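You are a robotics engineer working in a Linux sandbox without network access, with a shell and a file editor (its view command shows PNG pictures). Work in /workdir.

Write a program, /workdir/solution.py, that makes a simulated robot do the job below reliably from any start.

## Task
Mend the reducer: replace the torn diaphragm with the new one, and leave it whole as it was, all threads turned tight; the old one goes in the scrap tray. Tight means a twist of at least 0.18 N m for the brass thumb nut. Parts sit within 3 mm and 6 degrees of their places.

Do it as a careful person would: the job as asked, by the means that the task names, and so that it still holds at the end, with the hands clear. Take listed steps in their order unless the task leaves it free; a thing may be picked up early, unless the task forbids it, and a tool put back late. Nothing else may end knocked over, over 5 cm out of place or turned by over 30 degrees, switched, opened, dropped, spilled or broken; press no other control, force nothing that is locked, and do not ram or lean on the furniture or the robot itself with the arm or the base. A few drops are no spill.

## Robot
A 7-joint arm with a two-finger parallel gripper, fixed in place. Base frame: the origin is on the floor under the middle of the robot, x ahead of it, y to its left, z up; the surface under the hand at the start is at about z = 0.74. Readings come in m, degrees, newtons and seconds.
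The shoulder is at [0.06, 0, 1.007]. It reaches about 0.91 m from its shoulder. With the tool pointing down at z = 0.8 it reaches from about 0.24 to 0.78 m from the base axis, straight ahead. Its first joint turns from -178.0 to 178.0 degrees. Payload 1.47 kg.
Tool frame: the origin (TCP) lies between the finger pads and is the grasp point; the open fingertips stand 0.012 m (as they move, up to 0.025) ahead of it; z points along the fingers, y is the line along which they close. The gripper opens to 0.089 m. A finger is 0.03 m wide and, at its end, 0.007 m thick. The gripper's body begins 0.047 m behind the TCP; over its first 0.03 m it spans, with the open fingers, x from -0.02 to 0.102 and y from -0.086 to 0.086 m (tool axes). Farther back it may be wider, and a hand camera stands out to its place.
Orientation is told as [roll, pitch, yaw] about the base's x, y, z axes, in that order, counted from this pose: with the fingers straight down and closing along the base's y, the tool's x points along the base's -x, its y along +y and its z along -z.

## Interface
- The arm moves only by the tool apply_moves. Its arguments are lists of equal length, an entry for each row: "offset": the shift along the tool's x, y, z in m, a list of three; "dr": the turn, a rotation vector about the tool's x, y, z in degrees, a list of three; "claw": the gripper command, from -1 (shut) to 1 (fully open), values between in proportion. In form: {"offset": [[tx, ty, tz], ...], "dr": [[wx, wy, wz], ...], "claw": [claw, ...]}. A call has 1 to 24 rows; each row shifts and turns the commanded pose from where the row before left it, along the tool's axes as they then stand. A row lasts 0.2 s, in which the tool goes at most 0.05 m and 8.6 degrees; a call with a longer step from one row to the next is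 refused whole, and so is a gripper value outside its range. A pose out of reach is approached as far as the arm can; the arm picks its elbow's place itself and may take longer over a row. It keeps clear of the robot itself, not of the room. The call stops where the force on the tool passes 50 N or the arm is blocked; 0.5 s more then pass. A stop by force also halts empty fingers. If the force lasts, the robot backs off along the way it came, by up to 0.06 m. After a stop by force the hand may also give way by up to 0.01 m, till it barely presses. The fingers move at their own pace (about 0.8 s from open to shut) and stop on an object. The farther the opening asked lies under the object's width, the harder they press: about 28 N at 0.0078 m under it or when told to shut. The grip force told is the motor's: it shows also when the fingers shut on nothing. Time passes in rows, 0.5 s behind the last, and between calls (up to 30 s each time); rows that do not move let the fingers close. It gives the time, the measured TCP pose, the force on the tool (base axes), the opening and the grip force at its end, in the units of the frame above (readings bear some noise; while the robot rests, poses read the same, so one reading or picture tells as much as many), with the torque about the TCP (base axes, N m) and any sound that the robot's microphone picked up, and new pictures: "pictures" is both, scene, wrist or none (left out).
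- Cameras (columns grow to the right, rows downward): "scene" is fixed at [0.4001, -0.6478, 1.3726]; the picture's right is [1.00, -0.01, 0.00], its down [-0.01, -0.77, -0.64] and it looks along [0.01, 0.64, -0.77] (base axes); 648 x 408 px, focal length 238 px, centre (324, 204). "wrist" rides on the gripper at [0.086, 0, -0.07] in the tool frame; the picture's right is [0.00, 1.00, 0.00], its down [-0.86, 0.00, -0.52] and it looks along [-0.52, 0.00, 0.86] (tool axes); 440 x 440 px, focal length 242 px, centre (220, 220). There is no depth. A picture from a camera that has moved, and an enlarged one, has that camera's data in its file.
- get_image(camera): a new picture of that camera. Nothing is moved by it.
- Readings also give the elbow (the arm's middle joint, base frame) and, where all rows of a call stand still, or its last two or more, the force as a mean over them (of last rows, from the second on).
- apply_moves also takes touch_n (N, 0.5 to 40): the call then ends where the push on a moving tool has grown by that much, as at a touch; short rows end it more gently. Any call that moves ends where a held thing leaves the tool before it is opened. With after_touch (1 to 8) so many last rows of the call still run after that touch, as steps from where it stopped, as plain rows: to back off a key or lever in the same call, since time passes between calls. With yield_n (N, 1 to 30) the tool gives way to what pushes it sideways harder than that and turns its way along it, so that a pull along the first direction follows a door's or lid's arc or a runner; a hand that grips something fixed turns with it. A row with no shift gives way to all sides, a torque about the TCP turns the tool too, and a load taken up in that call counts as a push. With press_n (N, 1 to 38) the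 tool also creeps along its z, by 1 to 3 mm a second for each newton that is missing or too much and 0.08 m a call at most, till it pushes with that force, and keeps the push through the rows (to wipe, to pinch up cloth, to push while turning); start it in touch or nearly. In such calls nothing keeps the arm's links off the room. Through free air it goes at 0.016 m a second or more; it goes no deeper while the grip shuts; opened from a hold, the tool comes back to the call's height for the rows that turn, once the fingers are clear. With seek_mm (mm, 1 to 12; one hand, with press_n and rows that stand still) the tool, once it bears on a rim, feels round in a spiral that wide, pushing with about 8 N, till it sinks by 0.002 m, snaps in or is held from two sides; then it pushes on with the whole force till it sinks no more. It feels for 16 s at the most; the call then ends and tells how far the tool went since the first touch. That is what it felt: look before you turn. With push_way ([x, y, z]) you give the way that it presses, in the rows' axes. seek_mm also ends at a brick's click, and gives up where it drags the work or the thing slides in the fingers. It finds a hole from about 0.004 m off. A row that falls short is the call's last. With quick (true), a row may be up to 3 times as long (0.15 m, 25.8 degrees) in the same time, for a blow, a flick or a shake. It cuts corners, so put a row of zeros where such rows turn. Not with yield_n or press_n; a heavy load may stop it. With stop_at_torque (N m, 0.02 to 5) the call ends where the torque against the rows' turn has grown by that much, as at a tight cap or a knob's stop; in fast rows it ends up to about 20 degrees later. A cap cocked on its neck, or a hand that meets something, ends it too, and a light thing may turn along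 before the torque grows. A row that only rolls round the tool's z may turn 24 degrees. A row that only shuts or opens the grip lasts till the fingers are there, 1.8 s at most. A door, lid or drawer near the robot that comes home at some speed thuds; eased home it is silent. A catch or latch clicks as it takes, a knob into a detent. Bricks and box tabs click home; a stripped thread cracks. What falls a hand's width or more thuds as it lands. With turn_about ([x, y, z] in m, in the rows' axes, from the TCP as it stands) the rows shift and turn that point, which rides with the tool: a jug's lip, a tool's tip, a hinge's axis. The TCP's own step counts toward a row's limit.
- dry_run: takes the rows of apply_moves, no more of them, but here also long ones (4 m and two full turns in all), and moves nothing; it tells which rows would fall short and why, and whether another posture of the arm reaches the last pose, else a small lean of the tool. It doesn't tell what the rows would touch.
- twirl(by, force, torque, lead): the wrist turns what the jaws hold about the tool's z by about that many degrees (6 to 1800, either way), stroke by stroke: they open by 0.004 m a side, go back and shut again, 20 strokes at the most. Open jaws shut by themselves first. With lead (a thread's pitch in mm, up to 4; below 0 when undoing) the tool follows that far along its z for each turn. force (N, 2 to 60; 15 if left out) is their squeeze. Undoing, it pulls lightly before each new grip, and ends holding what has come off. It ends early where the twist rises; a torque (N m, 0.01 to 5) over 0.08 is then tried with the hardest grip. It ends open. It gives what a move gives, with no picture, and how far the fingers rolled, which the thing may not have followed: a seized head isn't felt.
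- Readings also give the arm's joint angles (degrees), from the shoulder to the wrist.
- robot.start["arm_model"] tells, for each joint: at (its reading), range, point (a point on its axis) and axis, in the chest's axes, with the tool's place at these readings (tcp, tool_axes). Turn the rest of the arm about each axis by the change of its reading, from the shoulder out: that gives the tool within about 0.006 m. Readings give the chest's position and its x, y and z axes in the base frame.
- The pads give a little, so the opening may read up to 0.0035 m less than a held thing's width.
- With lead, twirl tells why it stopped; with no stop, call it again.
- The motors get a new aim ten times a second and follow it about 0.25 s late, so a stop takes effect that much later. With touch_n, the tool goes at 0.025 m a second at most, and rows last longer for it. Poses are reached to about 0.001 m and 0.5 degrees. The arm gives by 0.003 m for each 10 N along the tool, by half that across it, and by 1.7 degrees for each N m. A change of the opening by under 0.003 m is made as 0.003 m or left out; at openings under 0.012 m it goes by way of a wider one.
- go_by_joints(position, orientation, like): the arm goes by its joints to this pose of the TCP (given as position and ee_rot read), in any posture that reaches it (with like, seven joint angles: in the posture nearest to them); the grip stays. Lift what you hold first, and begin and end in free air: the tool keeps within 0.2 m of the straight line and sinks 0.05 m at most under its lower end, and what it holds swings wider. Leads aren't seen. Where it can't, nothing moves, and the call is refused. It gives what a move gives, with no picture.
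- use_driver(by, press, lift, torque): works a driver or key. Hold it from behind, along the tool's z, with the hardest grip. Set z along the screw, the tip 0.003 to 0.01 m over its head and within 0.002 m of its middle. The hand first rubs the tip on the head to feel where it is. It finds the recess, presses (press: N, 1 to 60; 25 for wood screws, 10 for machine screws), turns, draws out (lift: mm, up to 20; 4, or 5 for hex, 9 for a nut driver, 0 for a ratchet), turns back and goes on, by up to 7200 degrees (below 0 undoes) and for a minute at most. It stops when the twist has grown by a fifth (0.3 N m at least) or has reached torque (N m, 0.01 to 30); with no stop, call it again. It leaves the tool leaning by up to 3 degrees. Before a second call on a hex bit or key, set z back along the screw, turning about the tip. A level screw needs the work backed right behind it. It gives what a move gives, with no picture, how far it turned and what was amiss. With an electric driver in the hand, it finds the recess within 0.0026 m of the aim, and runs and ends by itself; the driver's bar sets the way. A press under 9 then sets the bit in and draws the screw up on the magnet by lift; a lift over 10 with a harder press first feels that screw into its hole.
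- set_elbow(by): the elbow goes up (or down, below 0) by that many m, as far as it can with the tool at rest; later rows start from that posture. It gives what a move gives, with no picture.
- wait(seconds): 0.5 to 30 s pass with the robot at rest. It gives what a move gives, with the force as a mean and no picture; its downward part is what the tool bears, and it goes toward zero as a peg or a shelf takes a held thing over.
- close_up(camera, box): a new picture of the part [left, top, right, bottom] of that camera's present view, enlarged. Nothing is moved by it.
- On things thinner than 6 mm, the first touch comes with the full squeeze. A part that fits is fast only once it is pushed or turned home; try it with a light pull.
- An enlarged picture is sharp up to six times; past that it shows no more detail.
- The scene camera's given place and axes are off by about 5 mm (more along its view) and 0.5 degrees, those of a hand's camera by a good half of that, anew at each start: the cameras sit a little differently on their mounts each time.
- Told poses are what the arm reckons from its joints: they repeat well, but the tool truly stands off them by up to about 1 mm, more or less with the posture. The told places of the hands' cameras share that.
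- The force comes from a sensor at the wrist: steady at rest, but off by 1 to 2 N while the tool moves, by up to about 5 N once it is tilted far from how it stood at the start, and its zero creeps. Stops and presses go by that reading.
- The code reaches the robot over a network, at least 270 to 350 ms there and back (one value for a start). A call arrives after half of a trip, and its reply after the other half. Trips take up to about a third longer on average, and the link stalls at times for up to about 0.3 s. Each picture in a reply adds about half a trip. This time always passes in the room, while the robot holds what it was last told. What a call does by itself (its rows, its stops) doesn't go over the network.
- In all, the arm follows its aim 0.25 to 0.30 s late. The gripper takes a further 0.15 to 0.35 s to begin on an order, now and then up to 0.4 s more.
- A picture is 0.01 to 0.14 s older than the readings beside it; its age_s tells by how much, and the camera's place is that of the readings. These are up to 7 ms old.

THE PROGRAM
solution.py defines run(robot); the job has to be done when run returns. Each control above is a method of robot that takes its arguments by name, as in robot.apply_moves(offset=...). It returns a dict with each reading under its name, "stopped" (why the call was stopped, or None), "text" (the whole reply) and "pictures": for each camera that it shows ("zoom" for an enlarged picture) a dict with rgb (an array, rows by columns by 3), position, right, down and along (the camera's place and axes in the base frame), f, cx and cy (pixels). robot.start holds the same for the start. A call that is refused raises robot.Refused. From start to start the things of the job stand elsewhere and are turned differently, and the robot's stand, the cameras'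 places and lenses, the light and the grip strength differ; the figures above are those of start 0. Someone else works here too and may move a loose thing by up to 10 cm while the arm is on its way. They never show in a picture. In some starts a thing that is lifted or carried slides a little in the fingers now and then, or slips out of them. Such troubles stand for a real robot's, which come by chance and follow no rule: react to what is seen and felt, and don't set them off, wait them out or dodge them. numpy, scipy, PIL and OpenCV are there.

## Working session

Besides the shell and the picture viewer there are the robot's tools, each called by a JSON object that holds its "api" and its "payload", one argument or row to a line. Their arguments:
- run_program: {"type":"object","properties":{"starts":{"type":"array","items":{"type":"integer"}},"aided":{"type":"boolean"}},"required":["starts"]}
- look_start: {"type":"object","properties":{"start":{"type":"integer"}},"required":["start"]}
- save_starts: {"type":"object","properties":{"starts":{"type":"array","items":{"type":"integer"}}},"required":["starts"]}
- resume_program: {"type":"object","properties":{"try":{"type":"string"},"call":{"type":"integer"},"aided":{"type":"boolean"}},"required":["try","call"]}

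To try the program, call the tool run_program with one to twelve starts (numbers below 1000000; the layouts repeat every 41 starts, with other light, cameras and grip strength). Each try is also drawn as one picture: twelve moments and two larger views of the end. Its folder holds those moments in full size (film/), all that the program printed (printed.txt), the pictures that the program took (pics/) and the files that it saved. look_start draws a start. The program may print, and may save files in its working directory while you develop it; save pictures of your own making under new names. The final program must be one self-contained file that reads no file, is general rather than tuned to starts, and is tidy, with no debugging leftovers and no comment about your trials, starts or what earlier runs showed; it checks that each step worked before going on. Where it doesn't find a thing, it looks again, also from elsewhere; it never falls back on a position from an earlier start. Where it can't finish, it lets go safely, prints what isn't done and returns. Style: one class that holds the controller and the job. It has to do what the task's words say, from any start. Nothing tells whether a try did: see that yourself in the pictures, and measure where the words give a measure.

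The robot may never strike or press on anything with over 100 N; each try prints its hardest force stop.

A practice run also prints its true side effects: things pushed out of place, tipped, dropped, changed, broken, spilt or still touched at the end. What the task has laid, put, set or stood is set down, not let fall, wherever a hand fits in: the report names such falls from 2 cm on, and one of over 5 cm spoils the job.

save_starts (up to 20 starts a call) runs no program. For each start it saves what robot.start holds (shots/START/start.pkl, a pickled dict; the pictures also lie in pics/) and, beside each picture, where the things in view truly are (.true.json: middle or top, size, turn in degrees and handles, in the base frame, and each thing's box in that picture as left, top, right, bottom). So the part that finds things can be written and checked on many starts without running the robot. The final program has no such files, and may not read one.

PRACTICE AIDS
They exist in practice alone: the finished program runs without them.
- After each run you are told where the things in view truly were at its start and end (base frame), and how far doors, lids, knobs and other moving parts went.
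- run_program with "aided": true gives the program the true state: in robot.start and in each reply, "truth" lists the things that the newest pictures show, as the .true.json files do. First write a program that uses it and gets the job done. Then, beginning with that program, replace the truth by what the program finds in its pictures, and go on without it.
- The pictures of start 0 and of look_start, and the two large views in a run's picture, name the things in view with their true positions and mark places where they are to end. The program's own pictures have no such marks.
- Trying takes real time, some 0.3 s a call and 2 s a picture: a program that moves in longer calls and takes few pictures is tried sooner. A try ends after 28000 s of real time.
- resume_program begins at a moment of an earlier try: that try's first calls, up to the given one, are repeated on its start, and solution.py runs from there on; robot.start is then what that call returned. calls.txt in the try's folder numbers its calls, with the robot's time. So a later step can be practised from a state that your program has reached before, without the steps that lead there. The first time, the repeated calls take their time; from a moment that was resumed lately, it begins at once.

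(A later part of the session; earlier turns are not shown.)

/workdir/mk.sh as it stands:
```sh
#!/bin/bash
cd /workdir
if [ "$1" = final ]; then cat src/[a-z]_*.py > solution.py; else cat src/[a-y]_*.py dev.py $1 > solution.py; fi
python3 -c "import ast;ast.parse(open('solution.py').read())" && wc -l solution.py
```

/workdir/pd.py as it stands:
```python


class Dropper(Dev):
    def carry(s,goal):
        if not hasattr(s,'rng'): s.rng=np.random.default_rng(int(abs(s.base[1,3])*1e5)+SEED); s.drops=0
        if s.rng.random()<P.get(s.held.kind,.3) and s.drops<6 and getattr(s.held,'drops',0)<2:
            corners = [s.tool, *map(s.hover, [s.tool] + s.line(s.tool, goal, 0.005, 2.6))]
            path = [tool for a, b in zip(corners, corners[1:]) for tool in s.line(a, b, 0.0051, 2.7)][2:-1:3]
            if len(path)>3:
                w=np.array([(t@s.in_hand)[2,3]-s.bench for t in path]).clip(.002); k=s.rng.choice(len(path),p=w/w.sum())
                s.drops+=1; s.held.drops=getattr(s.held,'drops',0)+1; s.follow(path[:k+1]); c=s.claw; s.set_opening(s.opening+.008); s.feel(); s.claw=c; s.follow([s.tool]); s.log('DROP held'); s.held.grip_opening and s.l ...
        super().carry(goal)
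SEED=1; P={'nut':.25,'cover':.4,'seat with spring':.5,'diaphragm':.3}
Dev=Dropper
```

```bash
cd /workdir && cat src/g_find* src/i_parts*
```

```text
    # ---------------------------------------------------------------- the workplace

    def reducer_candidates(self, view):
        """Places within reach that look like the reducer's blue plate, best if the tray is near."""
        points, colours, seen = self.plan_view(view, np.append(self.shoulder[:2], self.bench), 0.95, MAP_CELL)
        distance = self.gaps(points, self.shoulder)
        within = (distance > 0.35) & (distance < 0.8)
        if not np.any(seen & within):
            return []
        colours *= self.balance(colours[seen & within])
        plate, beside, tray = (
            self.ring_mean(self.tint(colours, colour), seen, inner / MAP_CELL, outer / MAP_CELL)
            for colour, inner, outer in (("blue", 0.045, 0.09), ("blue", 0.115, 0.16), ("brass", 0.12, 0.3)))
        score = (np.minimum(plate, 1.2 - plate) - 2 * beside) * np.clip(tray / 0.05, 0.3, 1) * within
        return self.peaks(score, points, 0.04, 0.15, 2)

    def face(self, bearing):
        """Take the working posture: hand down, its camera on the far side."""
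        self.take_posture(self.hand(self.apply(self.pose(self.shoulder, UP * bearing), (0.42, 0, 0.07)), bearing))

    def reducer_places(self):
        """Where to look for the reducer: by the scene camera, then by sweeping the bench."""
        ahead = self.outward(self.tool[:3, 3])
        for _, point in self.reducer_candidates(self.make_view(self.robot.start["pictures"]["scene"], False)):
            if abs(self.wrap(self.outward(point) - ahead)) < 110:
                yield point
        for bearing in ahead + np.array([0, 35, 70, -35, -70]):
            self.face(bearing)
            self.travel(self.vantage(self.apply(self.pose(UP * self.bench, UP * bearing), (0.65, 0, 0)), 0.4))
            yield from (point for _, point in self.reducer_candidates(self.look()))

    def find_reducer(self):
        for point in self.reducer_places():
            self.face(self.outward(point))
            self.travel(self.vantage(point, 0.36))
            self.white_balance[:] = 1
            view = self.look()
            _, colours, seen = self.plan_view(view, point, 0.25, MAP_CELL)
            self.white_balance = self.balance(colours[seen])
            self.base = self.nut_triangle(self.look(point + UP * 0.07, 0.13), point)
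            if self.base is not None and self.calibrate():
                return
        raise Trouble("the reducer was not found")

    def nut_triangle(self, view, near):
        """The reducer's pose from the heads of its three nuts, or None."""
        cell, nut = 0.001, SHAPES["nut"]
        points, colours, seen = self.plan_view(view, near + UP * (NUT_HEIGHT + nut.height), 0.13, cell)
        heads = [point for _, point in self.peaks(self.spot_score(colours, seen, ["brass"], nut.radius / cell),
                                                  points, 0.3, 0.02, 6)]
        for three in combinations(heads, 3):
            centre = np.mean(three, axis=0)
            if all(abs(self.gap(head, centre) - STUD_CIRCLE) < 0.005 for head in three):
                yaw = np.angle(sum(complex(*(head - centre)[:2]) ** 3 for head in three), deg=True) / 3
                outward = self.outward(centre)
                return self.pose(np.append(centre[:2], self.bench), UP * (outward + self.wrap(yaw - outward, 120)))
        return None

    def calibrate(self):
        """Find the reducer's exact pose and the camera's errors from views of the nuts from all round."""
        head = self.altered(SHAPES["nut"], solids=SHAPES["nut"].solids[:1])
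        tops = np.array([(x, y, NUT_HEIGHT + head.height) for x, y in STUDS])
        middle, sightings = self.apply(self.base, tops.mean(axis=0)), []
        for turn, lean, distance in ((0, 25, 0.28), (0, 30, 0.17), (55, 8, 0.2), (120, 0, 0.19), (0, 0, 0.16),
                                     (-120, 0, 0.19), (-55, 8, 0.2)):
            self.travel(self.vantage(middle, distance, self.outward(middle) + turn, lean))
            view = self.look(middle, 0.09)
            for top in tops:
                guess = self.base @ self.pose(top - UP * head.height)
                pose, share = self.fit([view], Record(kind="nut", shape=head), [guess], 0.012, STANDING)
                if share > 0.2:
                    sightings.append((view, top, self.project(view, self.apply(pose, UP * head.height))))
        spread = np.array([0.004, 0.004, 0.006, 0.006, 0.006, 0.006, 0.02, 0.02, 0.02, 0.001, 5.0])

        def placed(values):
            return self.pose(values[7:10]) @ self.base @ self.pose(turn=UP * values[10])

        def misses(values):
            result = []
            for view, top, pixel in sightings:
                self.seat_camera(view, values[:7])
                point = self.apply(placed(values), top)
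                result.extend((self.project(view, point) - pixel) * np.linalg.norm(point - view.eye) / view.f)
            return np.append(np.divide(result, 0.0003), values / spread)

        if len(sightings) < 12:
            return False
        solution = least_squares(misses, np.zeros(11), x_scale=spread, loss="soft_l1", f_scale=1.5)
        if np.median(abs(solution.fun)) > 2:
            return False
        self.mount, self.base = solution.x[:7], placed(solution.x)
        self.bench = self.base[2, 3]
        return True

    def map_bench(self, view):
        """Record which of the bench that this view shows is bare."""
        self.ground, colours, seen = self.plan_view(view, self.base[:3, 3], 0.45, MAP_CELL)
        if self.bare is None:
            self.bare = np.zeros_like(seen)
        seen = cv2.erode(np.uint8(seen), np.ones((5, 5))) > 0
        level = np.log(colours + 10)
        contrast = cv2.morphologyEx(level, cv2.MORPH_GRADIENT, np.ones((3, 3))).max(axis=-1)
        smooth = cv2.GaussianBlur(level, (0, 0), 0.8)
        green, yellow = smooth @ (-0.5, 1, -0.5), smooth @ (1, 0, -1)
        self.bare[seen] = ((abs(green) < 0.04) & (abs(yellow) < 0.3) & (contrast < 0.25))[seen]
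        self.room = cv2.distanceTransform(np.uint8(self.bare), cv2.DIST_L2, 5) * MAP_CELL

    def survey_bench(self):
        outward = self.pose(self.base[:3, 3], UP * self.outward(self.base[:3, 3]))
        for ahead in (0.06, -0.16):
            self.travel(self.vantage(self.apply(outward, (ahead, 0, 0)), 0.38))
            view = self.look()
            self.map_bench(view)
            self.tray = self.tray_in(view) if self.tray is None else self.tray

    def free_place(self, part):
        """A bare place for a part between the robot and the reducer, with room for the hand."""
        room = self.room.copy()
        for other in self.parts:
            for pose in (other.pose, other.place):
                if other is not part and pose is not None:
                    room = np.minimum(room, self.gaps(self.ground, pose[:3, 3]) - other.shape.radius)
        room -= part.shape.radius
        wanted = 0.02 if part.shape.radius > 0.05 else 0.04
        from_reducer, from_robot = self.gaps(self.ground, self.base[:3, 3]), self.gaps(self.ground, self.shoulder)
        allowed = (room > 0.55 * wanted) & (from_robot > 0.32) & (from_robot < 0.62)
        allowed &= (from_reducer > 0.2) & (from_reducer < 0.345 - part.shape.radius)
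        if not allowed.any():
            raise Trouble(f"there is no room to put the {part.name} down")
        cost = from_reducer + 0.2 * from_robot + 5 * np.maximum(wanted - room, 0)
        return self.pose(self.ground[allowed][cost[allowed].argmin()])

    def tray_in(self, view):
        """The pose of the scrap tray's floor if the view shows its whole rim, else None."""
        cell = 0.002
        points, colours, seen = self.plan_view(view, self.base[:3, 3] + UP * TRAY_HEIGHT, 0.5, cell)
        yellow = np.uint8((self.tint(colours, "brass") > 0.5) & seen)
        yellow = cv2.morphologyEx(yellow, cv2.MORPH_OPEN, np.ones((3, 3)))
        for contour in cv2.findContours(yellow, cv2.RETR_EXTERNAL, cv2.CHAIN_APPROX_SIMPLE)[0]:
            middle, sides, yaw = cv2.minAreaRect(contour)
            if all(abs(side * cell - TRAY_SIDE) < 0.02 for side in sides):
                position = points[0, 0] + np.append(np.multiply(middle, cell), TRAY_FLOOR - TRAY_HEIGHT)
                return self.pose(position, UP * yaw)
        return None

    def search_points(self, last_pose):
        """Where to aim the camera in search of a thing: its last place first, then all round the reducer."""
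        outward = self.pose(self.base[:3, 3], UP * self.outward(self.base[:3, 3]))
        points = list(self.apply(outward, [(x, y, 0) for x in (0.05, -0.2) for y in (0.2, 0, -0.2)]))
        if last_pose is None:
            return points
        last = np.append(last_pose[:2, 3], self.bench)
        return [last] + sorted(points, key=lambda point: self.gap(point, last))

    def find_tray(self):
        for point in self.search_points(self.tray):
            for _ in range(3):
                self.travel(self.vantage(point, 0.36))
                tray = self.tray_in(self.look())
                if tray is None:
                    break
                self.tray = tray
                if self.gap(tray[:3, 3], point) < 0.03:
                    return
                point = tray[:3, 3]
        raise Trouble("the scrap tray was not found")

    # ---------------------------------------------------------------- finding parts

    def add_part(self, name, kind, colour, home, lead=0.0, under=None):
        """A part of the job. Its home is on the part under it, over pins that begin lead above that."""
        home = self.base @ self.pose(home)
        part = Record(name=name, kind=kind, shape=SHAPES[kind], colour=colour, home=home, lead=lead, under=under,
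                      pose=home, place=None, astray=False, grip_opening=0.0, blocked=[])
        self.parts.append(part)
        return part

    def on_stack(self, part):
        return self.gap(part.pose[:3, 3], self.base[:3, 3]) < 0.03

    def middle(self, part, pose=None):
        return self.apply(part.pose if pose is None else pose, UP * part.shape.height / 2)

    @staticmethod
    def colours(part):
        return [part.colour] + ["brass"] * (part.kind == "seat with spring")

    def has_colour(self, view, part, pose):
        for (_, _, radius, bottom, top), colour in zip(part.shape.solids, self.colours(part)):
            level = top if self.tilt(pose) < TOPPLED else (bottom + top) / 2
            points = self.apply(pose, 0.9 * radius * self.circle(36) + UP * level)[None]
            found = self.sample(view.rgb, self.project(view, points))[self.in_sight(view, points, part.shape)]
            if len(found) == 0 or self.tint(found, colour).mean() < 0.2:
                return False
        return True

    def measure(self, part, lean):
        """Locate a part that stands near its last pose, from above and aslant. Returns the grasp, or None."""
        shape = part.shape
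        self.travel(self.vantage(self.middle(part), 0.2), FULL_OPENING)
        views = [self.look(self.middle(part), shape.radius + 0.03)]
        turns = range(-60, 60, 3) if shape.period else [0]
        guesses = [self.slid(self.upright(part.pose, turn), views[0].eye, rise) for turn in turns for rise in (-0.01, 0, 0.01)]
        pose, share = self.fit(views, part, guesses, 0.015, STANDING)
        if share < LEAST_SHARE or not self.has_colour(views[0], part, pose):
            return None
        part.pose = pose
        grasp = self.approach(part, lean)
        views.append(self.look(self.middle(part), shape.radius + 0.02))
        guesses = [self.slid(part.pose, views[0].eye, rise) for rise in np.arange(-0.012, 0.016, 0.0015)]
        pose, share = self.settle(views, part, *self.fit(views, part, guesses, 0.001, LOOSE))
        if share < shape.sure:
            return None
        part.pose = pose
        better = self.choose_grasp(part, pose, lean)
        return better if better[:3, 1] @ grasp[:3, 1] > 0.99 else self.approach(part, lean)

    def settle(self, views, part, pose, share):
        """A fitted pose and its share, made upright if its tilt is within the error of the fit."""
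        if share and self.tilt(pose) < (1.5 if part.shape.period else 5):
            return self.fit(views, part, [self.upright(pose)], 0, STANDING)
        return pose, share

    def behind(self, view, point):
        """The point of the bench that a view shows behind this one."""
        return self.slid(self.pose(point), view.eye, self.bench - point[2])[:3, 3]

    def candidates(self, view, part):
        """Points of the bench, within reach, before which the view shows a patch like the part; likeliest first."""
        radius, cell = part.shape.solids[0][2], 0.002
        points, plan, seen = self.plan_view(view, self.base[:3, 3], 0.5, cell)
        score = self.spot_score(plan, seen, self.colours(part), 1.1 * radius / cell)
        from_robot = self.gaps(points, self.shoulder)
        score *= (from_robot > 0.24) & (from_robot < 0.85) & (self.gaps(points, self.base[:3, 3]) < 0.46)
        if "brass" in self.colours(part) and self.tray is not None:
            over_tray = self.apply(np.linalg.inv(self.tray), points + (view.eye - points) * 0.06)
            score *= abs(over_tray[..., :2]).max(axis=-1) > TRAY_SIDE / 2
        for other in self.parts:
            if other is not part and other.pose is not None and not other.astray and not self.on_stack(other):
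                score *= self.gaps(points, self.behind(view, self.middle(other))) > 0.018
        found = self.peaks(score, points, 0.12, 1.5 * radius, 12)
        if part.pose is not None:
            found.sort(key=lambda entry: self.gap(entry[1], part.pose[:3, 3]) / 0.3 - entry[0])
        return [point for _, point in found]

    def tumbles(self, view, part, point):
        """The poses on the line of sight to a point of the bench that match best, however the part lies."""
        shape = part.shape
        turns = [np.zeros(3)]
        for tilt in np.arange(22.5, 160, 22.5) if shape.topples else range(9, TOPPLED, 9):
            turns += list(tilt * self.circle(int(np.ceil(28 * np.sin(np.radians(tilt))))))
        highest = 0.115 if self.gap(point, self.base[:3, 3]) < 0.16 else 0.04
        spots = [self.slid(self.pose(point), view.eye, rise)
                 for rise in np.arange(0.002, highest, 0.012 if shape.period else 0.02)]
        centred = self.pose(-UP * np.mean(shape.solids[0][3:]))
        guesses = [spot @ self.pose(turn=turn) @ centred for spot in spots for turn in turns]
        image = self.edge_image(view, part, spots[0])
        return [pose for _, pose in self.match(view, image, part, guesses, 0.4 * shape.radius + 0.006, True)[:24]]

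    def core(self, part):
        """The part without what is off its axis, and with its brass as a patch: it is found so in any pose."""
        shape = part.shape
        solids, bores = ([ring for ring in rings if ring[:2] == (0, 0)] for rings in (shape.solids, shape.bores))
        blot = shape.blot or part.colour == "brass"
        return self.altered(part, shape=self.altered(shape, solids=solids, bores=[] if blot else bores, blot=blot))

    def resolve(self, views, part, point):
        """The pose and share of a part that lies anyhow before a point of the bench, from two views."""
        shape, core = part.shape, self.core(part)
        guesses = [self.slid(pose, views[0].eye, rise)
                   for pose in self.tumbles(views[0], core, point) for rise in np.arange(-0.018, 0.019, 0.006)]
        pose, _ = self.fit(views, core, guesses, 0.002, TUMBLED)
        if pose is None:
            return None, 0.0
        yaw = self.bearing((self.base if part.pose is None else part.pose)[:3, 0]) - self.bearing(pose[:3, 0])
        guesses = [pose @ self.pose(turn=UP * (yaw + turn)) for turn in (range(-60, 60, 2) if shape.period else [0])]
        if shape.topples:
            centre = UP * np.mean(shape.solids[0][3:])
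            ends = [self.turned(self.pose(), centre, (flip, 0, 0)) for flip in (0, 180)]
            guesses = [pose @ end @ self.turned(self.pose(), centre, tip)
                       for end in ends for tip in [np.zeros(3), *15 * self.circle(6)]]
        guesses = [guess for guess in guesses if self.cylinders(shape, guess)[:, 3].min() > self.bench - 0.005
                   and (part.kind != "spring" or self.tilt(guess) <= 90)]
        return self.settle(views, part, *self.fit(views, part, guesses, 0.001, LOOSE))

    def examine(self, part, point):
        """The pose of the part if it lies, in whatever way, in line with a point of the bench; else None."""
        shape, core = part.shape, self.core(part)
        view = self.look(point, 1.3 * shape.radius + 0.035)
        pose, share = self.fit([view], core, self.tumbles(view, core, point), 0.001, TUMBLED)
        if share < 0.9 * LEAST_SHARE or not self.has_colour(view, part, pose):
            return None
        centre = self.apply(pose, UP * np.mean(shape.solids[0][3:]))
        away = self.gap(centre, self.base[:3, 3])
        above = self.vantage(centre + UP * 0.02, 0.22 if away < 0.3 else 0.36)  # Tall things may stand far out.
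        side = above[:3, 1] @ (centre - self.base[:3, 3]) * (1 if away < 0.15 else -1)
        aside = above[:3, 1] * np.copysign(0.13, side)
        views = []
        for tool in (above, self.pose(aside) @ above):
            self.travel(tool)
            views.append(self.look(centre, shape.radius + 0.04))
        pose, share = self.resolve(views, part, self.behind(views[0], centre))
        return pose if share > shape.sure and self.has_colour(views[0], part, pose) else None

    def locate(self, part, lean=0.0):
        """Find a part wherever it is. Returns the pose to grip it in, with the open hand over it."""
        stands = part.pose is not None and not part.astray and self.tilt(part.pose) < 8
        if stands and (grasp := self.measure(part, lean)) is not None:
            return grasp
        for aim in self.search_points(part.pose):
            lookout = self.vantage(aim, 0.33)
            self.travel(lookout, FULL_OPENING)
            view = self.look()
            self.map_bench(view)
            kinds = [part.kind] + ["seat"] * (part.kind == "seat with spring")
            for point, kind in product(self.candidates(view, part)[:6], kinds):
                if self.gap(self.tool[:3, 3], lookout[:3, 3]) > 0.01:
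                    self.travel(lookout)
                pose = self.examine(self.altered(part, kind=kind, shape=SHAPES[kind]), point)
                if pose is not None:
                    part.kind, part.shape, part.pose, part.astray = kind, SHAPES[kind], pose, False
                    return self.approach(part, lean)
        raise Setback(f"the {part.name} was not found")

    def sits_at(self, part, pose, within=0.0022):
        miss = part.pose[:3, 3] - pose[:3, 3]
        return np.hypot(*miss[:2]) < within and abs(miss[2]) < min(within, 0.004) and self.tilt(part.pose) < 3
```

```bash
cd /workdir && cat src/k_handle* src/n_nuts*
```

```text
    # ---------------------------------------------------------------- handling parts

    def grasp_pose(self, part, pose, heading, lean):
        """The tool pose that has the pads on the band of a part in this pose."""
        shape, angle = part.shape, np.radians(lean)
        band = self.apply(pose, UP * shape.band)
        tool = self.hand(band, heading, lean)
        if self.tilt(pose) < TOPPLED:
            tool = self.turned(tool, band, self.turn_between(UP, pose[:3, 2]))
            depth = shape.band - shape.tips
        else:
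            depth = min(band[2] - self.cylinders(shape, pose)[:, 3].min() - 0.002, 0.015)
        back = TIP_AHEAD + (PAD_HALF_WIDTH * abs(np.sin(angle)) - depth) / np.cos(angle)
        return tool @ self.pose(-UP * back)

    def choose_grasp(self, part, pose, lean):
        """The best grasp of a part in this pose, leaning so much or more.

        A part that has fallen over is best gripped leaning away from its top, so that it can be turned
        far. Where things are in the way, the fingers may take it near the edge of their pads.
        """
        headings, options = self.outward(pose[:3, 3]) + np.arange(-90, 91, 15), []
        if self.tilt(pose) > TOPPLED:
            lean, on_side = 0, self.tilt(pose) < 180 - TOPPLED
            if on_side:
                headings = self.bearing(pose[:3, 2]) + np.array([0, 180])
            options = [(more / 5 - 6, heading, LEAST_LEAN + more)
                       for heading in headings[:1 if on_side else None] for more in (0, 5, 10, 15)]
        for heading in headings:
            for more in range(0, 36, 2):
                if self.within_reach(self.grasp_pose(part, pose, heading, lean + more)):
                    options.append((more / 10, heading, lean + more))
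                    break
        best, lowest = None, np.inf
        for (cost, heading, lean), offset in product(options, (0, -0.01, 0.01)):
            grasp = self.grasp_pose(part, pose, heading, lean)
            grasp[:3, 3] += offset * np.cross(UP, grasp[:3, 1])
            cost += 300 * abs(offset) + 12 * sum(abs(grasp[:3, 1] @ across) > 0.9 for across in part.blocked)
            if cost < lowest and (cost := cost + self.strain(grasp, part)) < lowest:
                best, lowest = grasp, cost
        if best is None:
            raise Setback(f"the {part.name} is out of reach")
        return best

    def approach(self, part, lean):
        """Bring the open hand over a part. Returns the grasp that it is lined up for."""
        grasp = self.choose_grasp(part, part.pose, lean)
        way = part.pose[:3, 2] if self.tilt(part.pose) < TOPPLED else 1.3 * UP
        self.travel(self.pose(way * (part.shape.height - part.shape.tips + 0.015)) @ grasp,
                    part.shape.width + FINGER_PLAY)
        return grasp

    def facing(self, target):
        """The held part's target, turned as suits the wrist best where the part's symmetry allows."""
        turn = self.outward(target[:3, 3]) - self.heading(self.tool_for(target))
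        if period := self.held.shape.period:
            turn = period * round(turn / period)
        return self.turned(target, target[:3, 3], UP * turn)

    def tool_for(self, target, height=0.0):
        """The tool pose that brings the held part to this height over target."""
        return self.raised(target, height) @ np.linalg.inv(self.in_hand)

    def height_over(self, target):
        return (self.tool @ self.in_hand)[2, 3] - target[2, 3]

    def grip(self, part):
        self.set_opening(part.grip_opening)
        if not -0.005 < self.opening - part.shape.width < 0.002:
            self.set_opening(max(self.opening, part.shape.width) + FINGER_PLAY)
            part.astray = True
            raise Setback(f"the fingers missed the {part.name}")
        in_hand = np.linalg.inv(self.tool) @ part.pose
        band, axis = self.apply(in_hand, UP * part.shape.band), in_hand[:3, 2]
        self.in_hand = self.pose((0, -band[1], 0)) @ self.turned(in_hand, band, self.turn_between(axis, axis * (1, 0, 1)))
        self.held, part.blocked = part, []

    def release(self, play=FINGER_PLAY):
        part, self.held = self.held, None
        part.pose = self.tool @ self.in_hand
        self.set_opening(part.shape.width + play)

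    def easing(self, rest):
        """The shift that gives way to a sideways push on the hand, rest being the force without it."""
        push = (self.force - rest) * (1, 1, 0)
        return self.pose(np.clip(push * SIDE_GIVE, -0.001, 0.001) * (np.linalg.norm(push) > 0.8))

    def reach_down(self, part, grasp):
        """Lower the open fingers round a part, giving up if they meet anything short of its band."""
        if not self.move(grasp, 0.004, touch_n=4):
            short = self.tool[2, 3] - grasp[2, 3]
            self.move(self.raised(self.tool, 0.001))
            if short > max(0.002, part.shape.band - part.shape.tips - 0.002):
                part.blocked.append(grasp[:3, 1])
                raise Setback(f"something is in the way of the {part.name}")

    def pick(self, part, grasp):
        """Grip a part from where locate left the hand, and ease it clear of the reducer."""
        self.reach_down(part, grasp)
        rest = self.force
        self.grip(part)
        if self.gap(part.pose[:3, 3], self.base[:3, 3]) > 0.1:
            return
        self.feel()
        for stage in range(4):
            self.move(self.raised(self.easing(rest) @ self.tool, 0.004), 0.001, rest=True)
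            if rest[2] - self.force[2] > 16:
                self.release()
                raise Setback(f"the {part.name} is stuck")
            if part.kind == "cover" and stage < 2:
                self.note(self.robot.wait(seconds=6))  # A diaphragm that clings to the cover sinks back.
        if (clear := self.hover(self.tool))[2, 3] > self.tool[2, 3]:
            self.move(clear, 0.008)

    def check_grip(self):
        """See how the part sits in the fingers: it may have slid or swung, and rubber is squashed."""
        part, expected = self.held, self.tool @ self.in_hand
        band, across = self.apply(expected, UP * part.shape.band), self.tool[:3, 1]
        view = self.look(self.middle(part, expected), part.shape.radius + 0.02)
        swings = range(-36, 37, 3) if part.shape.topples else range(-15, 16, 3)
        guesses = [self.turned(expected, band, across * swing) for swing in swings]
        squashes = self.opening / part.shape.width + np.arange(-1, 3) * 0.02 if part.kind == "diaphragm" else [1]
        best = LEAST_SHARE
        for squash in squashes:
            squeeze = self.tool @ np.diag([1, squash, 1, 1]) @ np.linalg.inv(self.tool)
            pose, share = self.fit([view], part, list(squeeze @ guesses), 0.008, PINCHED, self.tool[:3, :3])
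            if share > best:
                found = np.linalg.inv(squeeze @ self.tool) @ pose
                turn = Rotation.align_vectors(found[:3, :3].T, np.eye(3))[0].as_rotvec(degrees=True)
                best, self.in_hand = share, self.pose(found[:3, 3], turn)

    def lower(self, target):
        """Lower the held part till it bears, at about the target. Returns how far above that it stopped."""
        rest = self.force
        for _ in range(30):
            left, push = self.height_over(target), self.force - rest
            if push[2] > 1.5 + min(1.5 * np.hypot(*push[:2]), 5) or left < -0.003:
                break
            stage = 0.002 if push[2] > 0.8 else np.clip(left + 0.001, 0.0015, 0.003)
            self.move(self.raised(self.easing(rest) @ self.tool, -stage), 0.001, rest=True)
        return self.height_over(target)

    def set_down(self, target):
        """Lower the held part at target till it or a fingertip touches, and let go."""
        def grounded():
            tool = self.tool_for(target)
            return self.raised(tool, np.clip(self.intrusions(tool, self.held, 0).max(), -0.012, 0.012))

        self.carry(self.raised(grounded(), 0.014))
        self.check_grip()
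        if self.move(self.raised(grounded(), 0.006), 0.004, touch_n=4):
            self.move(self.raised(self.tool, -0.009), 0.001, touch_n=3)
        if self.tool[2, 3] > grounded()[2, 3] + 0.007:
            raise Setback(f"something is in the way under the {self.held.name}")
        self.release()

    def choose_place(self, part):
        """Look for a bare place for a part, or for the tray if it is scrap."""
        if part is self.scrap:
            self.find_tray()
            part.place = self.tray
            return
        for _ in range(3):
            aim = self.free_place(part)[:3, 3]
            self.travel(self.vantage(aim, 0.3, lean=10), None if self.held else FULL_OPENING)
            self.map_bench(self.look())
            part.place = self.free_place(part)
            if self.gap(part.place[:3, 3], aim) < 0.05:
                return

    def park(self):
        """Put the held part in its place: standing, turned as it was, or else nearer to standing than before."""
        part, axis = self.held, self.in_hand[:3, 2]
        lean = self.wrap(self.bearing((-axis[2], axis[0])) - 30) + 30
        if part is self.scrap:
            self.set_down(self.amid_tray())
        elif LEAST_LEAN < lean < 35:
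            self.set_down(self.facing(part.place @ self.pose(turn=UP * self.bearing(part.pose[:3, 0]))))
        else:
            self.set_down(self.righted(lean))

    def amid_tray(self):
        """The pose of the held part that keeps it farthest from the tray's walls."""
        turn = self.outward(self.tray[:3, 3]) - self.heading(self.tool)
        target = self.upright(self.tool @ self.in_hand, turn)
        x, y, radius, _, _ = self.cylinders(self.held.shape, np.linalg.inv(self.tray) @ target).T
        middle = [((line - radius).min() + (line + radius).max()) / 2 for line in (x, y)]
        target[:3, 3] -= self.tray[:3, :2] @ middle + UP * (target[2, 3] - self.tray[2, 3])
        return target

    def righted(self, lean):
        """The pose on its place for a held part that would stand with the hand at this lean.

        If the hand cannot lean nearly so far, the part goes on its side, turned for a better grasp.
        """
        part, point = self.held, self.held.place[:3, 3]
        stands = LEAST_LEAN - 20 < lean < MOST_LEAN + 20
        lean = np.clip(lean if stands else lean - np.copysign(90, lean), LEAST_LEAN, MOST_LEAN)
        options = []
        for turn in range(-90, 91, 30):
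            target = self.hand(point, self.outward(point) + turn, lean) @ self.in_hand
            bottom = self.cylinders(part.shape, target)[:, 3].min()
            target[:3, 3] += point - np.append(self.apply(target, UP * part.shape.band)[:2], bottom)
            cost = self.strain(self.tool_for(target), part)
            if not stands:
                cost += self.strain(self.grasp_pose(part, target, self.bearing(target[:3, 2]), LEAST_LEAN), part)
            options.append((cost, target))
        return min(options, key=lambda option: option[0])[1]

    def insert(self):
        """Slide the held part down its pins to its home."""
        part, home = self.held, self.facing(self.held.home)
        self.carry(self.tool_for(home, part.lead + 0.012))
        self.check_grip()
        if not self.reaches(self.tool_for(home, part.lead + 0.012)):
            raise Setback(f"the {part.name} has swung in the fingers")
        self.move(self.tool_for(home, self.height_over(home) - 0.002))
        self.move(self.tool_for(home, part.lead + 0.006), 0.004, touch_n=5)
        for shift in FEELERS[:1 if part.grip_opening else None]:
            self.check_grip()
            self.move(self.tool_for(home @ self.pose(shift), part.lead + 0.002), 0.002, rest=True)
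            left = self.lower(home)
            if left < 0.004 or part.grip_opening:
                self.release()
                return
            self.move(self.raised(self.tool, max(part.lead - left, 0) + 0.007), 0.002)
        raise Setback(f"the {part.name} does not go into its place")

    # ---------------------------------------------------------------- the threads

    def stroke_room(self, nut):
        """How far the hand must lean to reach a nut's stud, and how far it can then turn to either side."""
        top, outward = self.raised(nut.home, 0.06), self.outward(nut.home[:3, 3])
        if self.reaches(self.grasp_pose(nut, top, outward, 0)):
            return 0, MOST_TURN
        for lean in range(4, 30):
            poses = [(top, 0), (nut.home, -60), (nut.home, 60)]
            if all(self.reaches(self.grasp_pose(nut, pose, outward + turn, lean)) for pose, turn in poses):
                return lean, 60
        raise Trouble(f"the stud of the {nut.name} is out of reach")

    def swing(self, centre, angle, rise=0.0, pace=22.5, rest=False, **options):
        """Turn the hand about the upright through centre, anticlockwise from above, rising as it goes."""
        if self.tilt(self.tool) > 179 and self.gap(centre, self.tool[:3, 3]) < 0.001:
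            count = int(np.ceil(abs(angle) / pace))
            path = [self.tool @ self.pose(-UP * rise * share, -UP * angle * share)
                    for share in np.arange(1, count + 1) / count]
        else:
            count = int(np.ceil(abs(angle) / min(pace, 8.0)))
            path = [self.pose(centre + UP * rise * share, UP * angle * share) @ self.pose(-centre) @ self.tool
                    for share in np.arange(1, count + 1) / count]
        return self.follow(path + path[-1:] * 3 * rest, **options)

    def turn_nut(self, angle, extra_rise=0.0, **options):
        """Turn the held nut along its thread. Tells whether it went all the way."""
        centre = (self.tool @ self.in_hand)[:3, 3]
        return self.swing(centre, angle, PITCH * angle / 360 + extra_rise, **options)

    def wind(self, nut, rise, turn, lean):
        """Put the open fingers round a nut on its stud, the hand turned this far from outward."""
        if self.held:
            self.release(0.0065)
        nut.pose = self.raised(nut.home, rise)
        heading = self.outward(nut.home[:3, 3]) + turn
        if abs(heading - self.heading(self.tool)) > 2:
            self.swing(nut.home[:3, 3] if lean else self.tool[:3, 3], heading - self.heading(self.tool))
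        grasp = self.grasp_pose(nut, nut.pose, self.heading(self.tool), lean)
        if np.abs(self.apply(grasp - self.tool, [UP * 0.02, -UP * 0.03])).max() > 0.0008:
            self.move(grasp)

    def straddle(self, nut, rise, lean):
        """Bring the open fingers down round a nut on its stud."""
        grasp = self.grasp_pose(nut, self.raised(nut.home, rise), self.outward(nut.home[:3, 3]), lean)
        if self.gap(grasp[:3, 3], self.tool[:3, 3]) > 0.003 or abs(self.heading(grasp) - self.heading(self.tool)) > 5:
            self.travel(self.raised(grasp, 0.025))
        self.set_opening(nut.shape.width + 0.006)
        self.reach_down(nut, grasp)

    def comes_off(self, rest):
        """Pull lightly on the held nut, rest being the force without a pull. Tells whether it came."""
        clear = self.tool[2, 3] + 0.005
        for _ in range(8):
            if rest[2] - self.force[2] > 2.5:
                break
            if self.tool[2, 3] > clear:
                return True
            self.move(self.raised(self.easing(rest) @ self.tool, 0.002), 0.001, rest=True)
        return False

    def unscrew(self, nut):
        """Turn a nut off its stud, stroke by stroke, and keep it in the hand."""
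        lean, half = self.stroke_room(nut)
        rise = max(0.0, nut.pose[2, 3] - nut.home[2, 3])
        self.straddle(nut, rise, lean)
        loosening = 40
        while rise < 0.012:
            self.wind(nut, min(rise, 0.007), -half, lean)
            rest = self.force
            self.grip(nut)
            if loosening:
                self.turn_nut(loosening, pace=4)
            self.turn_nut(2 * half - loosening, 0.002, rest=True)
            rise, loosening = rise + PITCH * half / 180, 0
            if self.comes_off(rest):
                return
        self.release()
        raise Trouble(f"the {nut.name} does not come off")

    def start_thread(self, nut):
        """Set the held nut on its stud and turn it till a light pull shows that the thread has caught."""
        _, half = self.stroke_room(nut)
        stud = self.raised(nut.home, STUD_HEIGHT - NUT_HEIGHT)
        self.carry(self.tool_for(self.facing(stud), 0.014))
        for shift in FEELERS:
            self.check_grip()
            start = self.facing(self.pose(shift) @ stud)
            stroke = [self.tool_for(start @ self.pose(turn=UP * half * share)) for share in (1, 0.5, 0, -0.5, -1)]
            if not all(self.reaches(tool) and self.lean(tool) > -8 for tool in stroke):
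                raise Setback(f"the {nut.name} has swung in the fingers")
            self.move(self.raised(stroke[0], 0.007))
            self.move(self.raised(stroke[0], 0.002), 0.002, rest=True)
            rest = self.force
            self.lower(self.raised(stud, -0.002))
            self.turn_nut(-2 * half, -0.0003, pace=12, stop_at_torque=SNUG_TORQUE)
            if not self.comes_off(rest):
                return
            self.move(self.raised(stroke[2], 0.007))
        raise Setback(f"the thread of the {nut.name} does not catch")

    def run_down(self, nut, rise):
        """Turn a nut down its stud till it is snug."""
        lean, half = self.stroke_room(nut)
        while rise > -0.004:
            self.wind(nut, max(rise, 0.0), half, lean)
            self.grip(nut)
            if not self.turn_nut(-2 * half, pace=22.5 if rise > 0.002 else 11.5, stop_at_torque=SNUG_TORQUE):
                self.release(0.0065)
                return
            rise -= PITCH * half / 180
        self.release(0.0065)
        raise Setback(f"the {nut.name} turns without getting tight")

    def twist(self, nut):
        """The torque on the hand about a nut's stud, anticlockwise from above."""
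        return (self.moment + np.cross(self.tool[:3, 3] - nut.home[:3, 3], self.force))[2]

    def tighten(self, nut):
        """Turn a snug nut on, a few degrees at a time, till the resting wrist feels the full torque."""
        lean, _ = self.stroke_room(nut)
        self.straddle(nut, 0.0, lean)
        self.wind(nut, 0.0, 45, lean)
        rest, highest = self.twist(nut), 0.0
        self.grip(nut)
        for _ in range(30):
            self.turn_nut(-3, pace=1.5)
            highest = max(highest, self.twist(nut) - rest)
            if highest >= AIMED_TORQUE:
                break
        self.release(0.0065)
        if highest < TIGHT_TORQUE:
            raise Setback(f"the {nut.name} does not get tight")
        print(f"The {nut.name} is tightened to {highest:.2f} N m.")
```

```bash
cd /workdir && cat src/t_job* src/z_main* dev.py ed.py v.py
```

```text
    # ---------------------------------------------------------------- the job

    def on_stud(self, part):
        return part.kind == "nut" and self.gap(part.pose[:3, 3], part.home[:3, 3]) < 0.002 and self.tilt(part.pose) < 5

    def least_lean(self, part):
        """The lean to grip a part with, so that the hand reaches where it is to go."""
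        if part is self.scrap:
            return self.lean(self.choose_grasp(part, self.tray, 0))
        return self.stroke_room(part)[0] if part.kind == "nut" else 0

    def take(self, part, grasp):
        if self.on_stud(part):
            self.unscrew(part)
        else:
            self.pick(part, grasp)

    def remove(self, part):
        """Take a part off the reducer, until it is seen on its place on the bench or in the tray."""
        self.choose_place(part)
        for _ in range(6):
            grasp = self.locate(part, self.least_lean(part))
            if self.sits_at(part, part.place, 0.04):
                return
            self.take(part, grasp)
            self.park()
            if part is self.scrap:
                self.choose_place(part)
        raise Trouble(f"the {part.name} does not stay where it is put")

    def refit(self, part):
        """Put a part on the reducer, until it is seen sitting in its home."""
        if part.under and not part.shape.period:
            part.home = self.pose(np.append(part.under.pose[:2, 3] - part.home[:2, 3], 0)) @ part.home
        for _ in range(8):
            grasp = self.locate(part, self.least_lean(part))
            if self.sits_at(part, part.home, 0.003 if part.kind == "spring" else 0.0022):
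                return
            askew = part.under and self.gap(part.pose[:3, 3], self.base[:3, 3]) < 0.1
            if askew or self.tilt(part.pose) > 5 and not part.shape.period:
                self.remove(part)
                if askew:
                    self.refit(part.under)
                continue
            self.take(part, grasp)
            if part.kind == "nut":
                self.start_thread(part)
                self.run_down(part, 0.005)
            else:
                self.insert()
        raise Trouble(f"the {part.name} does not sit in its place")

    def remove_spring(self, spring):
        """The spring goes with its seat, unless it has fallen off."""
        if "spring" not in spring.under.kind:
            if spring.pose is None:
                spring.pose, spring.astray = spring.under.pose, True
            self.remove(spring)

    def refit_spring(self, spring):
        if spring.pose is None:
            spring.pose = spring.home
        self.refit(spring)

    def steps(self):
        """The job as a list of (what is to be done, method, part)."""
        nuts = [self.add_part(f"{which} thumb nut", "nut", "brass", (x, y, NUT_HEIGHT))
                for which, (x, y) in zip(("far", "left", "right"), STUDS)]
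        old = self.add_part("torn diaphragm", "diaphragm", "brown", UP * FLANGE_HEIGHT)
        new = self.add_part("new diaphragm", "diaphragm", "red", UP * FLANGE_HEIGHT, 0.014)
        seat = self.add_part("spring seat", "seat with spring", "white", UP * (FLANGE_HEIGHT + 0.003), 0.019, new)
        spring = self.add_part("spring", "spring", "brass", UP * (FLANGE_HEIGHT + 0.012), 0.01, seat)
        cover = self.add_part("cover", "cover", "black", UP * COVER_HEIGHT, 0.04, spring)
        self.scrap, new.grip_opening = old, SOFT_GRIP
        new.pose = spring.pose = None
        cover.place = self.free_place(cover)
        return [("find", self.locate, new),
                *[("take off", self.remove, part) for part in (*nuts, cover, seat)],
                ("take off", self.remove_spring, spring),
                ("scrap", self.remove, old),
                ("fit", self.refit, new),
                ("fit", self.refit, seat),
                ("fit", self.refit_spring, spring),
                ("fit", self.refit, cover),
                *[("screw on", self.refit, nut) for nut in nuts],
                *[("tighten", self.tighten, nut) for nut in nuts]]

    def attempt(self, method, part, tries=6):
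        """Do a step. After a setback, put down what the hand holds and begin the step again."""
        for left in reversed(range(tries)):
            try:
                if self.held:
                    self.choose_place(self.held)
                    self.park()
                method(part)
                return
            except Setback as setback:
                if not left:
                    raise
                print(f"Trying again: {setback}.")

    def withdraw(self):
        """Leave the hand empty and clear of everything."""
        with suppress(Trouble):
            if self.held:
                self.choose_place(self.held)
                self.park()
        with suppress(Trouble):
            if self.held:
                self.move(self.raised(self.tool, -self.height_over(self.base)), 0.004, touch_n=4)
                self.release()
        with suppress(Trouble):
            self.travel(self.vantage(self.base[:3, 3], 0.34))

    def run(self):
        steps = None
        try:
            self.find_reducer()
            self.survey_bench()
            steps = self.steps()
            while steps:
                self.attempt(*steps[0][1:])
                del steps[0]
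            print("The diaphragm is replaced and the reducer is whole and tight.")
        except (Trouble, self.robot.Refused) as trouble:
            undone = [f"{verb} the {part.name}" for verb, _, part in steps or []]
            print(f"Stopped: {trouble}. Not done: {', '.join(undone) or 'the whole job'}.")
        if self.base is not None:
            self.withdraw()


def run(robot):
    ReducerJob(robot).run()


import pickle, sys, time, traceback
TN={'nut':'brass thumb nut','cover':'reducer cover','spring':'reducer spring','seat':'spring seat','seat with spring':'spring seat'}
class Spy:
    def __init__(s,robot,log): s.r=robot; s.log=log; s.start=robot.start; s.Refused=robot.Refused; s.n=0; s.truth=None; s.t=0
    def __getattr__(s,name):
        def call(**k):
            o=getattr(s.r,name)(**k); s.n+=1
            if o.get('truth') is not None: s.truth=o['truth']
            if 'position' in o:
                s.last=o
                s.t=o['t']; f=sys._getframe(1); st=[]
                while f and len(st)<2:
                    if f.f_code.co_name not in('follow','move','set_opening'): st.append(f.f_code.co_name)
                    f=f.f_back
                ex={a:b for a,b in o.items() if not a.startswith(('joints allow','stopped in')) and a not in('mean force','t','position','ee_rot','ft_force','moment','width','grip_force','joint angles','stopped','text','pictures','truth','elbow','chest position','chest axes','arm_model')}
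                s.log('  M%d t%.0f %s p%s r%s F%s Mz%.2f w%.4f g%.0f j%s %s %s'%(s.n,o['t'],'<'.join(st),o['position'],o['ee_rot'],o['ft_force'],o['moment'][2],o['width'],o['grip_force'],[int(o['joint angles'][i]) for i in (2,4,6)],'STOP '+o['stopped'][:60] if o['stopped'] else '','EXTRA '+str(ex)[:200] if ex else ''))
            return o
        return call
def r1(v,k=1000): return np.round(np.array(v,float)*k,1).tolist()
class Dev(ReducerJob):
    def __init__(s,robot):
        s.f=open('log.txt','w',buffering=1); s.k=0
        super().__init__(Spy(robot,s.log))
    def log(s,*a): print(*a,file=s.f)
    def true(s,part,pose):
        name=TN.get(part.kind) or ('diaphragm' if part.colour=='red' else 'torn diaphragm')
        ts=[t for t in s.robot.truth or [] if t['name']==name]
        if not ts: return ''
        best=None
        for t in ts:
            for k in (0,120,240):
                c=s.apply(pose@s.pose(turn=UP*k),[.0128 if part.shape.period else 0,0,.0075 if 'seat' in part.kind else part.shape.height/2]); d=c-t['centre']
                if best is None or np.linalg.norm(d)<np.linalg.norm(best[0]): best=(d,t,k)
        d,t,k=best
        return 'ERR %s'%r1(s.pose(turn=-UP*s.heading(s.tool))[:3,:3]@d)+(' yaw %.1f'%s.wrap(s.bearing(pose[:3,0])+k-t['yaw']-90) if part.shape.period else '')+' ttilt %s z%s'%(t['tilt'],t['foot_top_z'])
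    def fit(s,views,part,guesses,reach,slack,frame=None):
        t0=time.process_time(); pose,share=super().fit(views,part,guesses,reach,slack,frame); s.k+=1
        if pose is None: return pose,share
        who=sys._getframe(1).f_code.co_name
        txt='F%d %s %s sh %.2f p%s tilt %.1f %s cpu%.1f'%(s.k,who,part.kind,share,r1(pose[:3,3]),s.tilt(pose),s.true(part,pose),time.process_time()-t0)
        if frame is not None and s.held:
            a=np.linalg.inv(s.tool)@pose; b=UP*part.shape.band
            txt+=' band %s d %s rot %s'%(r1(s.apply(a,b)),r1(s.apply(a,b)-s.apply(s.in_hand,b)),r1(Rotation.align_vectors((a[:3,:3]@s.in_hand[:3,:3].T).T,np.eye(3))[0].as_rotvec(degrees=True),1))
        s.log(txt)
        if who!='calibrate' or s.k%3==0:
            vs=[{**vars(v),'rgb':cv2.imencode('.png',np.clip(v.rgb*.8+.5,0,255).astype(np.uint8))[1],'load':v.load and (vars(v.load[0]),v.load[1])} for v in views]
            pickle.dump(dict(views=vs,kind=part.kind,colour=getattr(part,'colour','brass'),guesses=guesses,reach=reach,slack=slack,frame=frame,pose=pose,share=share,truth=s.robot.truth,who=who,in_hand=s.in_hand,base=s.base),open('F%03d.pkl'%s.k,'wb'))
        return pose,share
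    def has_colour(s,view,part,pose):
        r=super().has_colour(view,part,pose)
        if not r: s.log('NOCOLOUR',part.name)
        return r
    def lose_load(s):
        part=s.held; s.note(s.robot.wait(seconds=2)); s.robot.get_image(camera='scene'); p=s.tool@s.in_hand
        s.log('SLIP',part.name,'at',r1(s.apply(np.linalg.inv(s.base),p[:3,3])),s.true(part,p),'w',s.opening); super().lose_load()
    def calibrate(s):
        r=super().calibrate(); s.log('CAL',r,r1(s.mount[:3]),r1(s.mount[3:6],57.3),r1(s.mount[6],100),'base',r1(s.base[:3,3]),'r %.3f'%s.gap(s.base[:3,3],s.shoulder)); return r
    def attempt(s,method,arguments,**k):
        s.log('STEP',method.__name__,arguments.name,'call',s.robot.n,'t',s.robot.t)
        def m(*a):
            try: return method(*a)
            except Trouble as e: s.log('SETBACK',e,'call',s.robot.n); raise
        return super().attempt(m,arguments,**k)
def run(robot):
    j=Dev(robot)
    try: j.run()
    except Exception: j.log(traceback.format_exc()); print(traceback.format_exc()[-900:])
    j.log('END t',j.robot.t)
import re
def rep(f,a,b,n=1):
    p='/workdir/src/'+f if not f.startswith('/') else f; s=open(p).read()
    assert a in s,(f,a); open(p,'w').write(s.replace(a,b) if n==0 else s.replace(a,b,n))
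def meth(f,name,new):
    p='/workdir/src/'+f; s=open(p).read()
    m=re.search(r'(    @staticmethod\n)?    def %s\(.*?(?=\n    @staticmethod\n|\n    def |\n    # -----|\Z)'%name,s,re.S); assert m,name
    new=new.strip('\n')
    s=s[:m.start()]+(new+'\n' if new else '')+s[m.end()+(0 if new else 1):]; open(p,'w').write(s.rstrip('\n')+'\n')
import sys
from off import *
J=blank(); ims=[]; sc=float(sys.argv[1]); n=int(sys.argv[2])
for a in sys.argv[3:]:
    if not a.isdigit(): run_=a; continue
    d=loadF(run_,int(a))
    for v in d.views: ims.append(draw(J,v,d.part,d.pose,sc,f'{run_[9:]} F{a} {d.share:.2f}'))
cv2.imwrite('pics/a.png',mont(ims,n))
```

```bash
cd /workdir && ./mk.sh pd.py
```

```text
1621 solution.py
```

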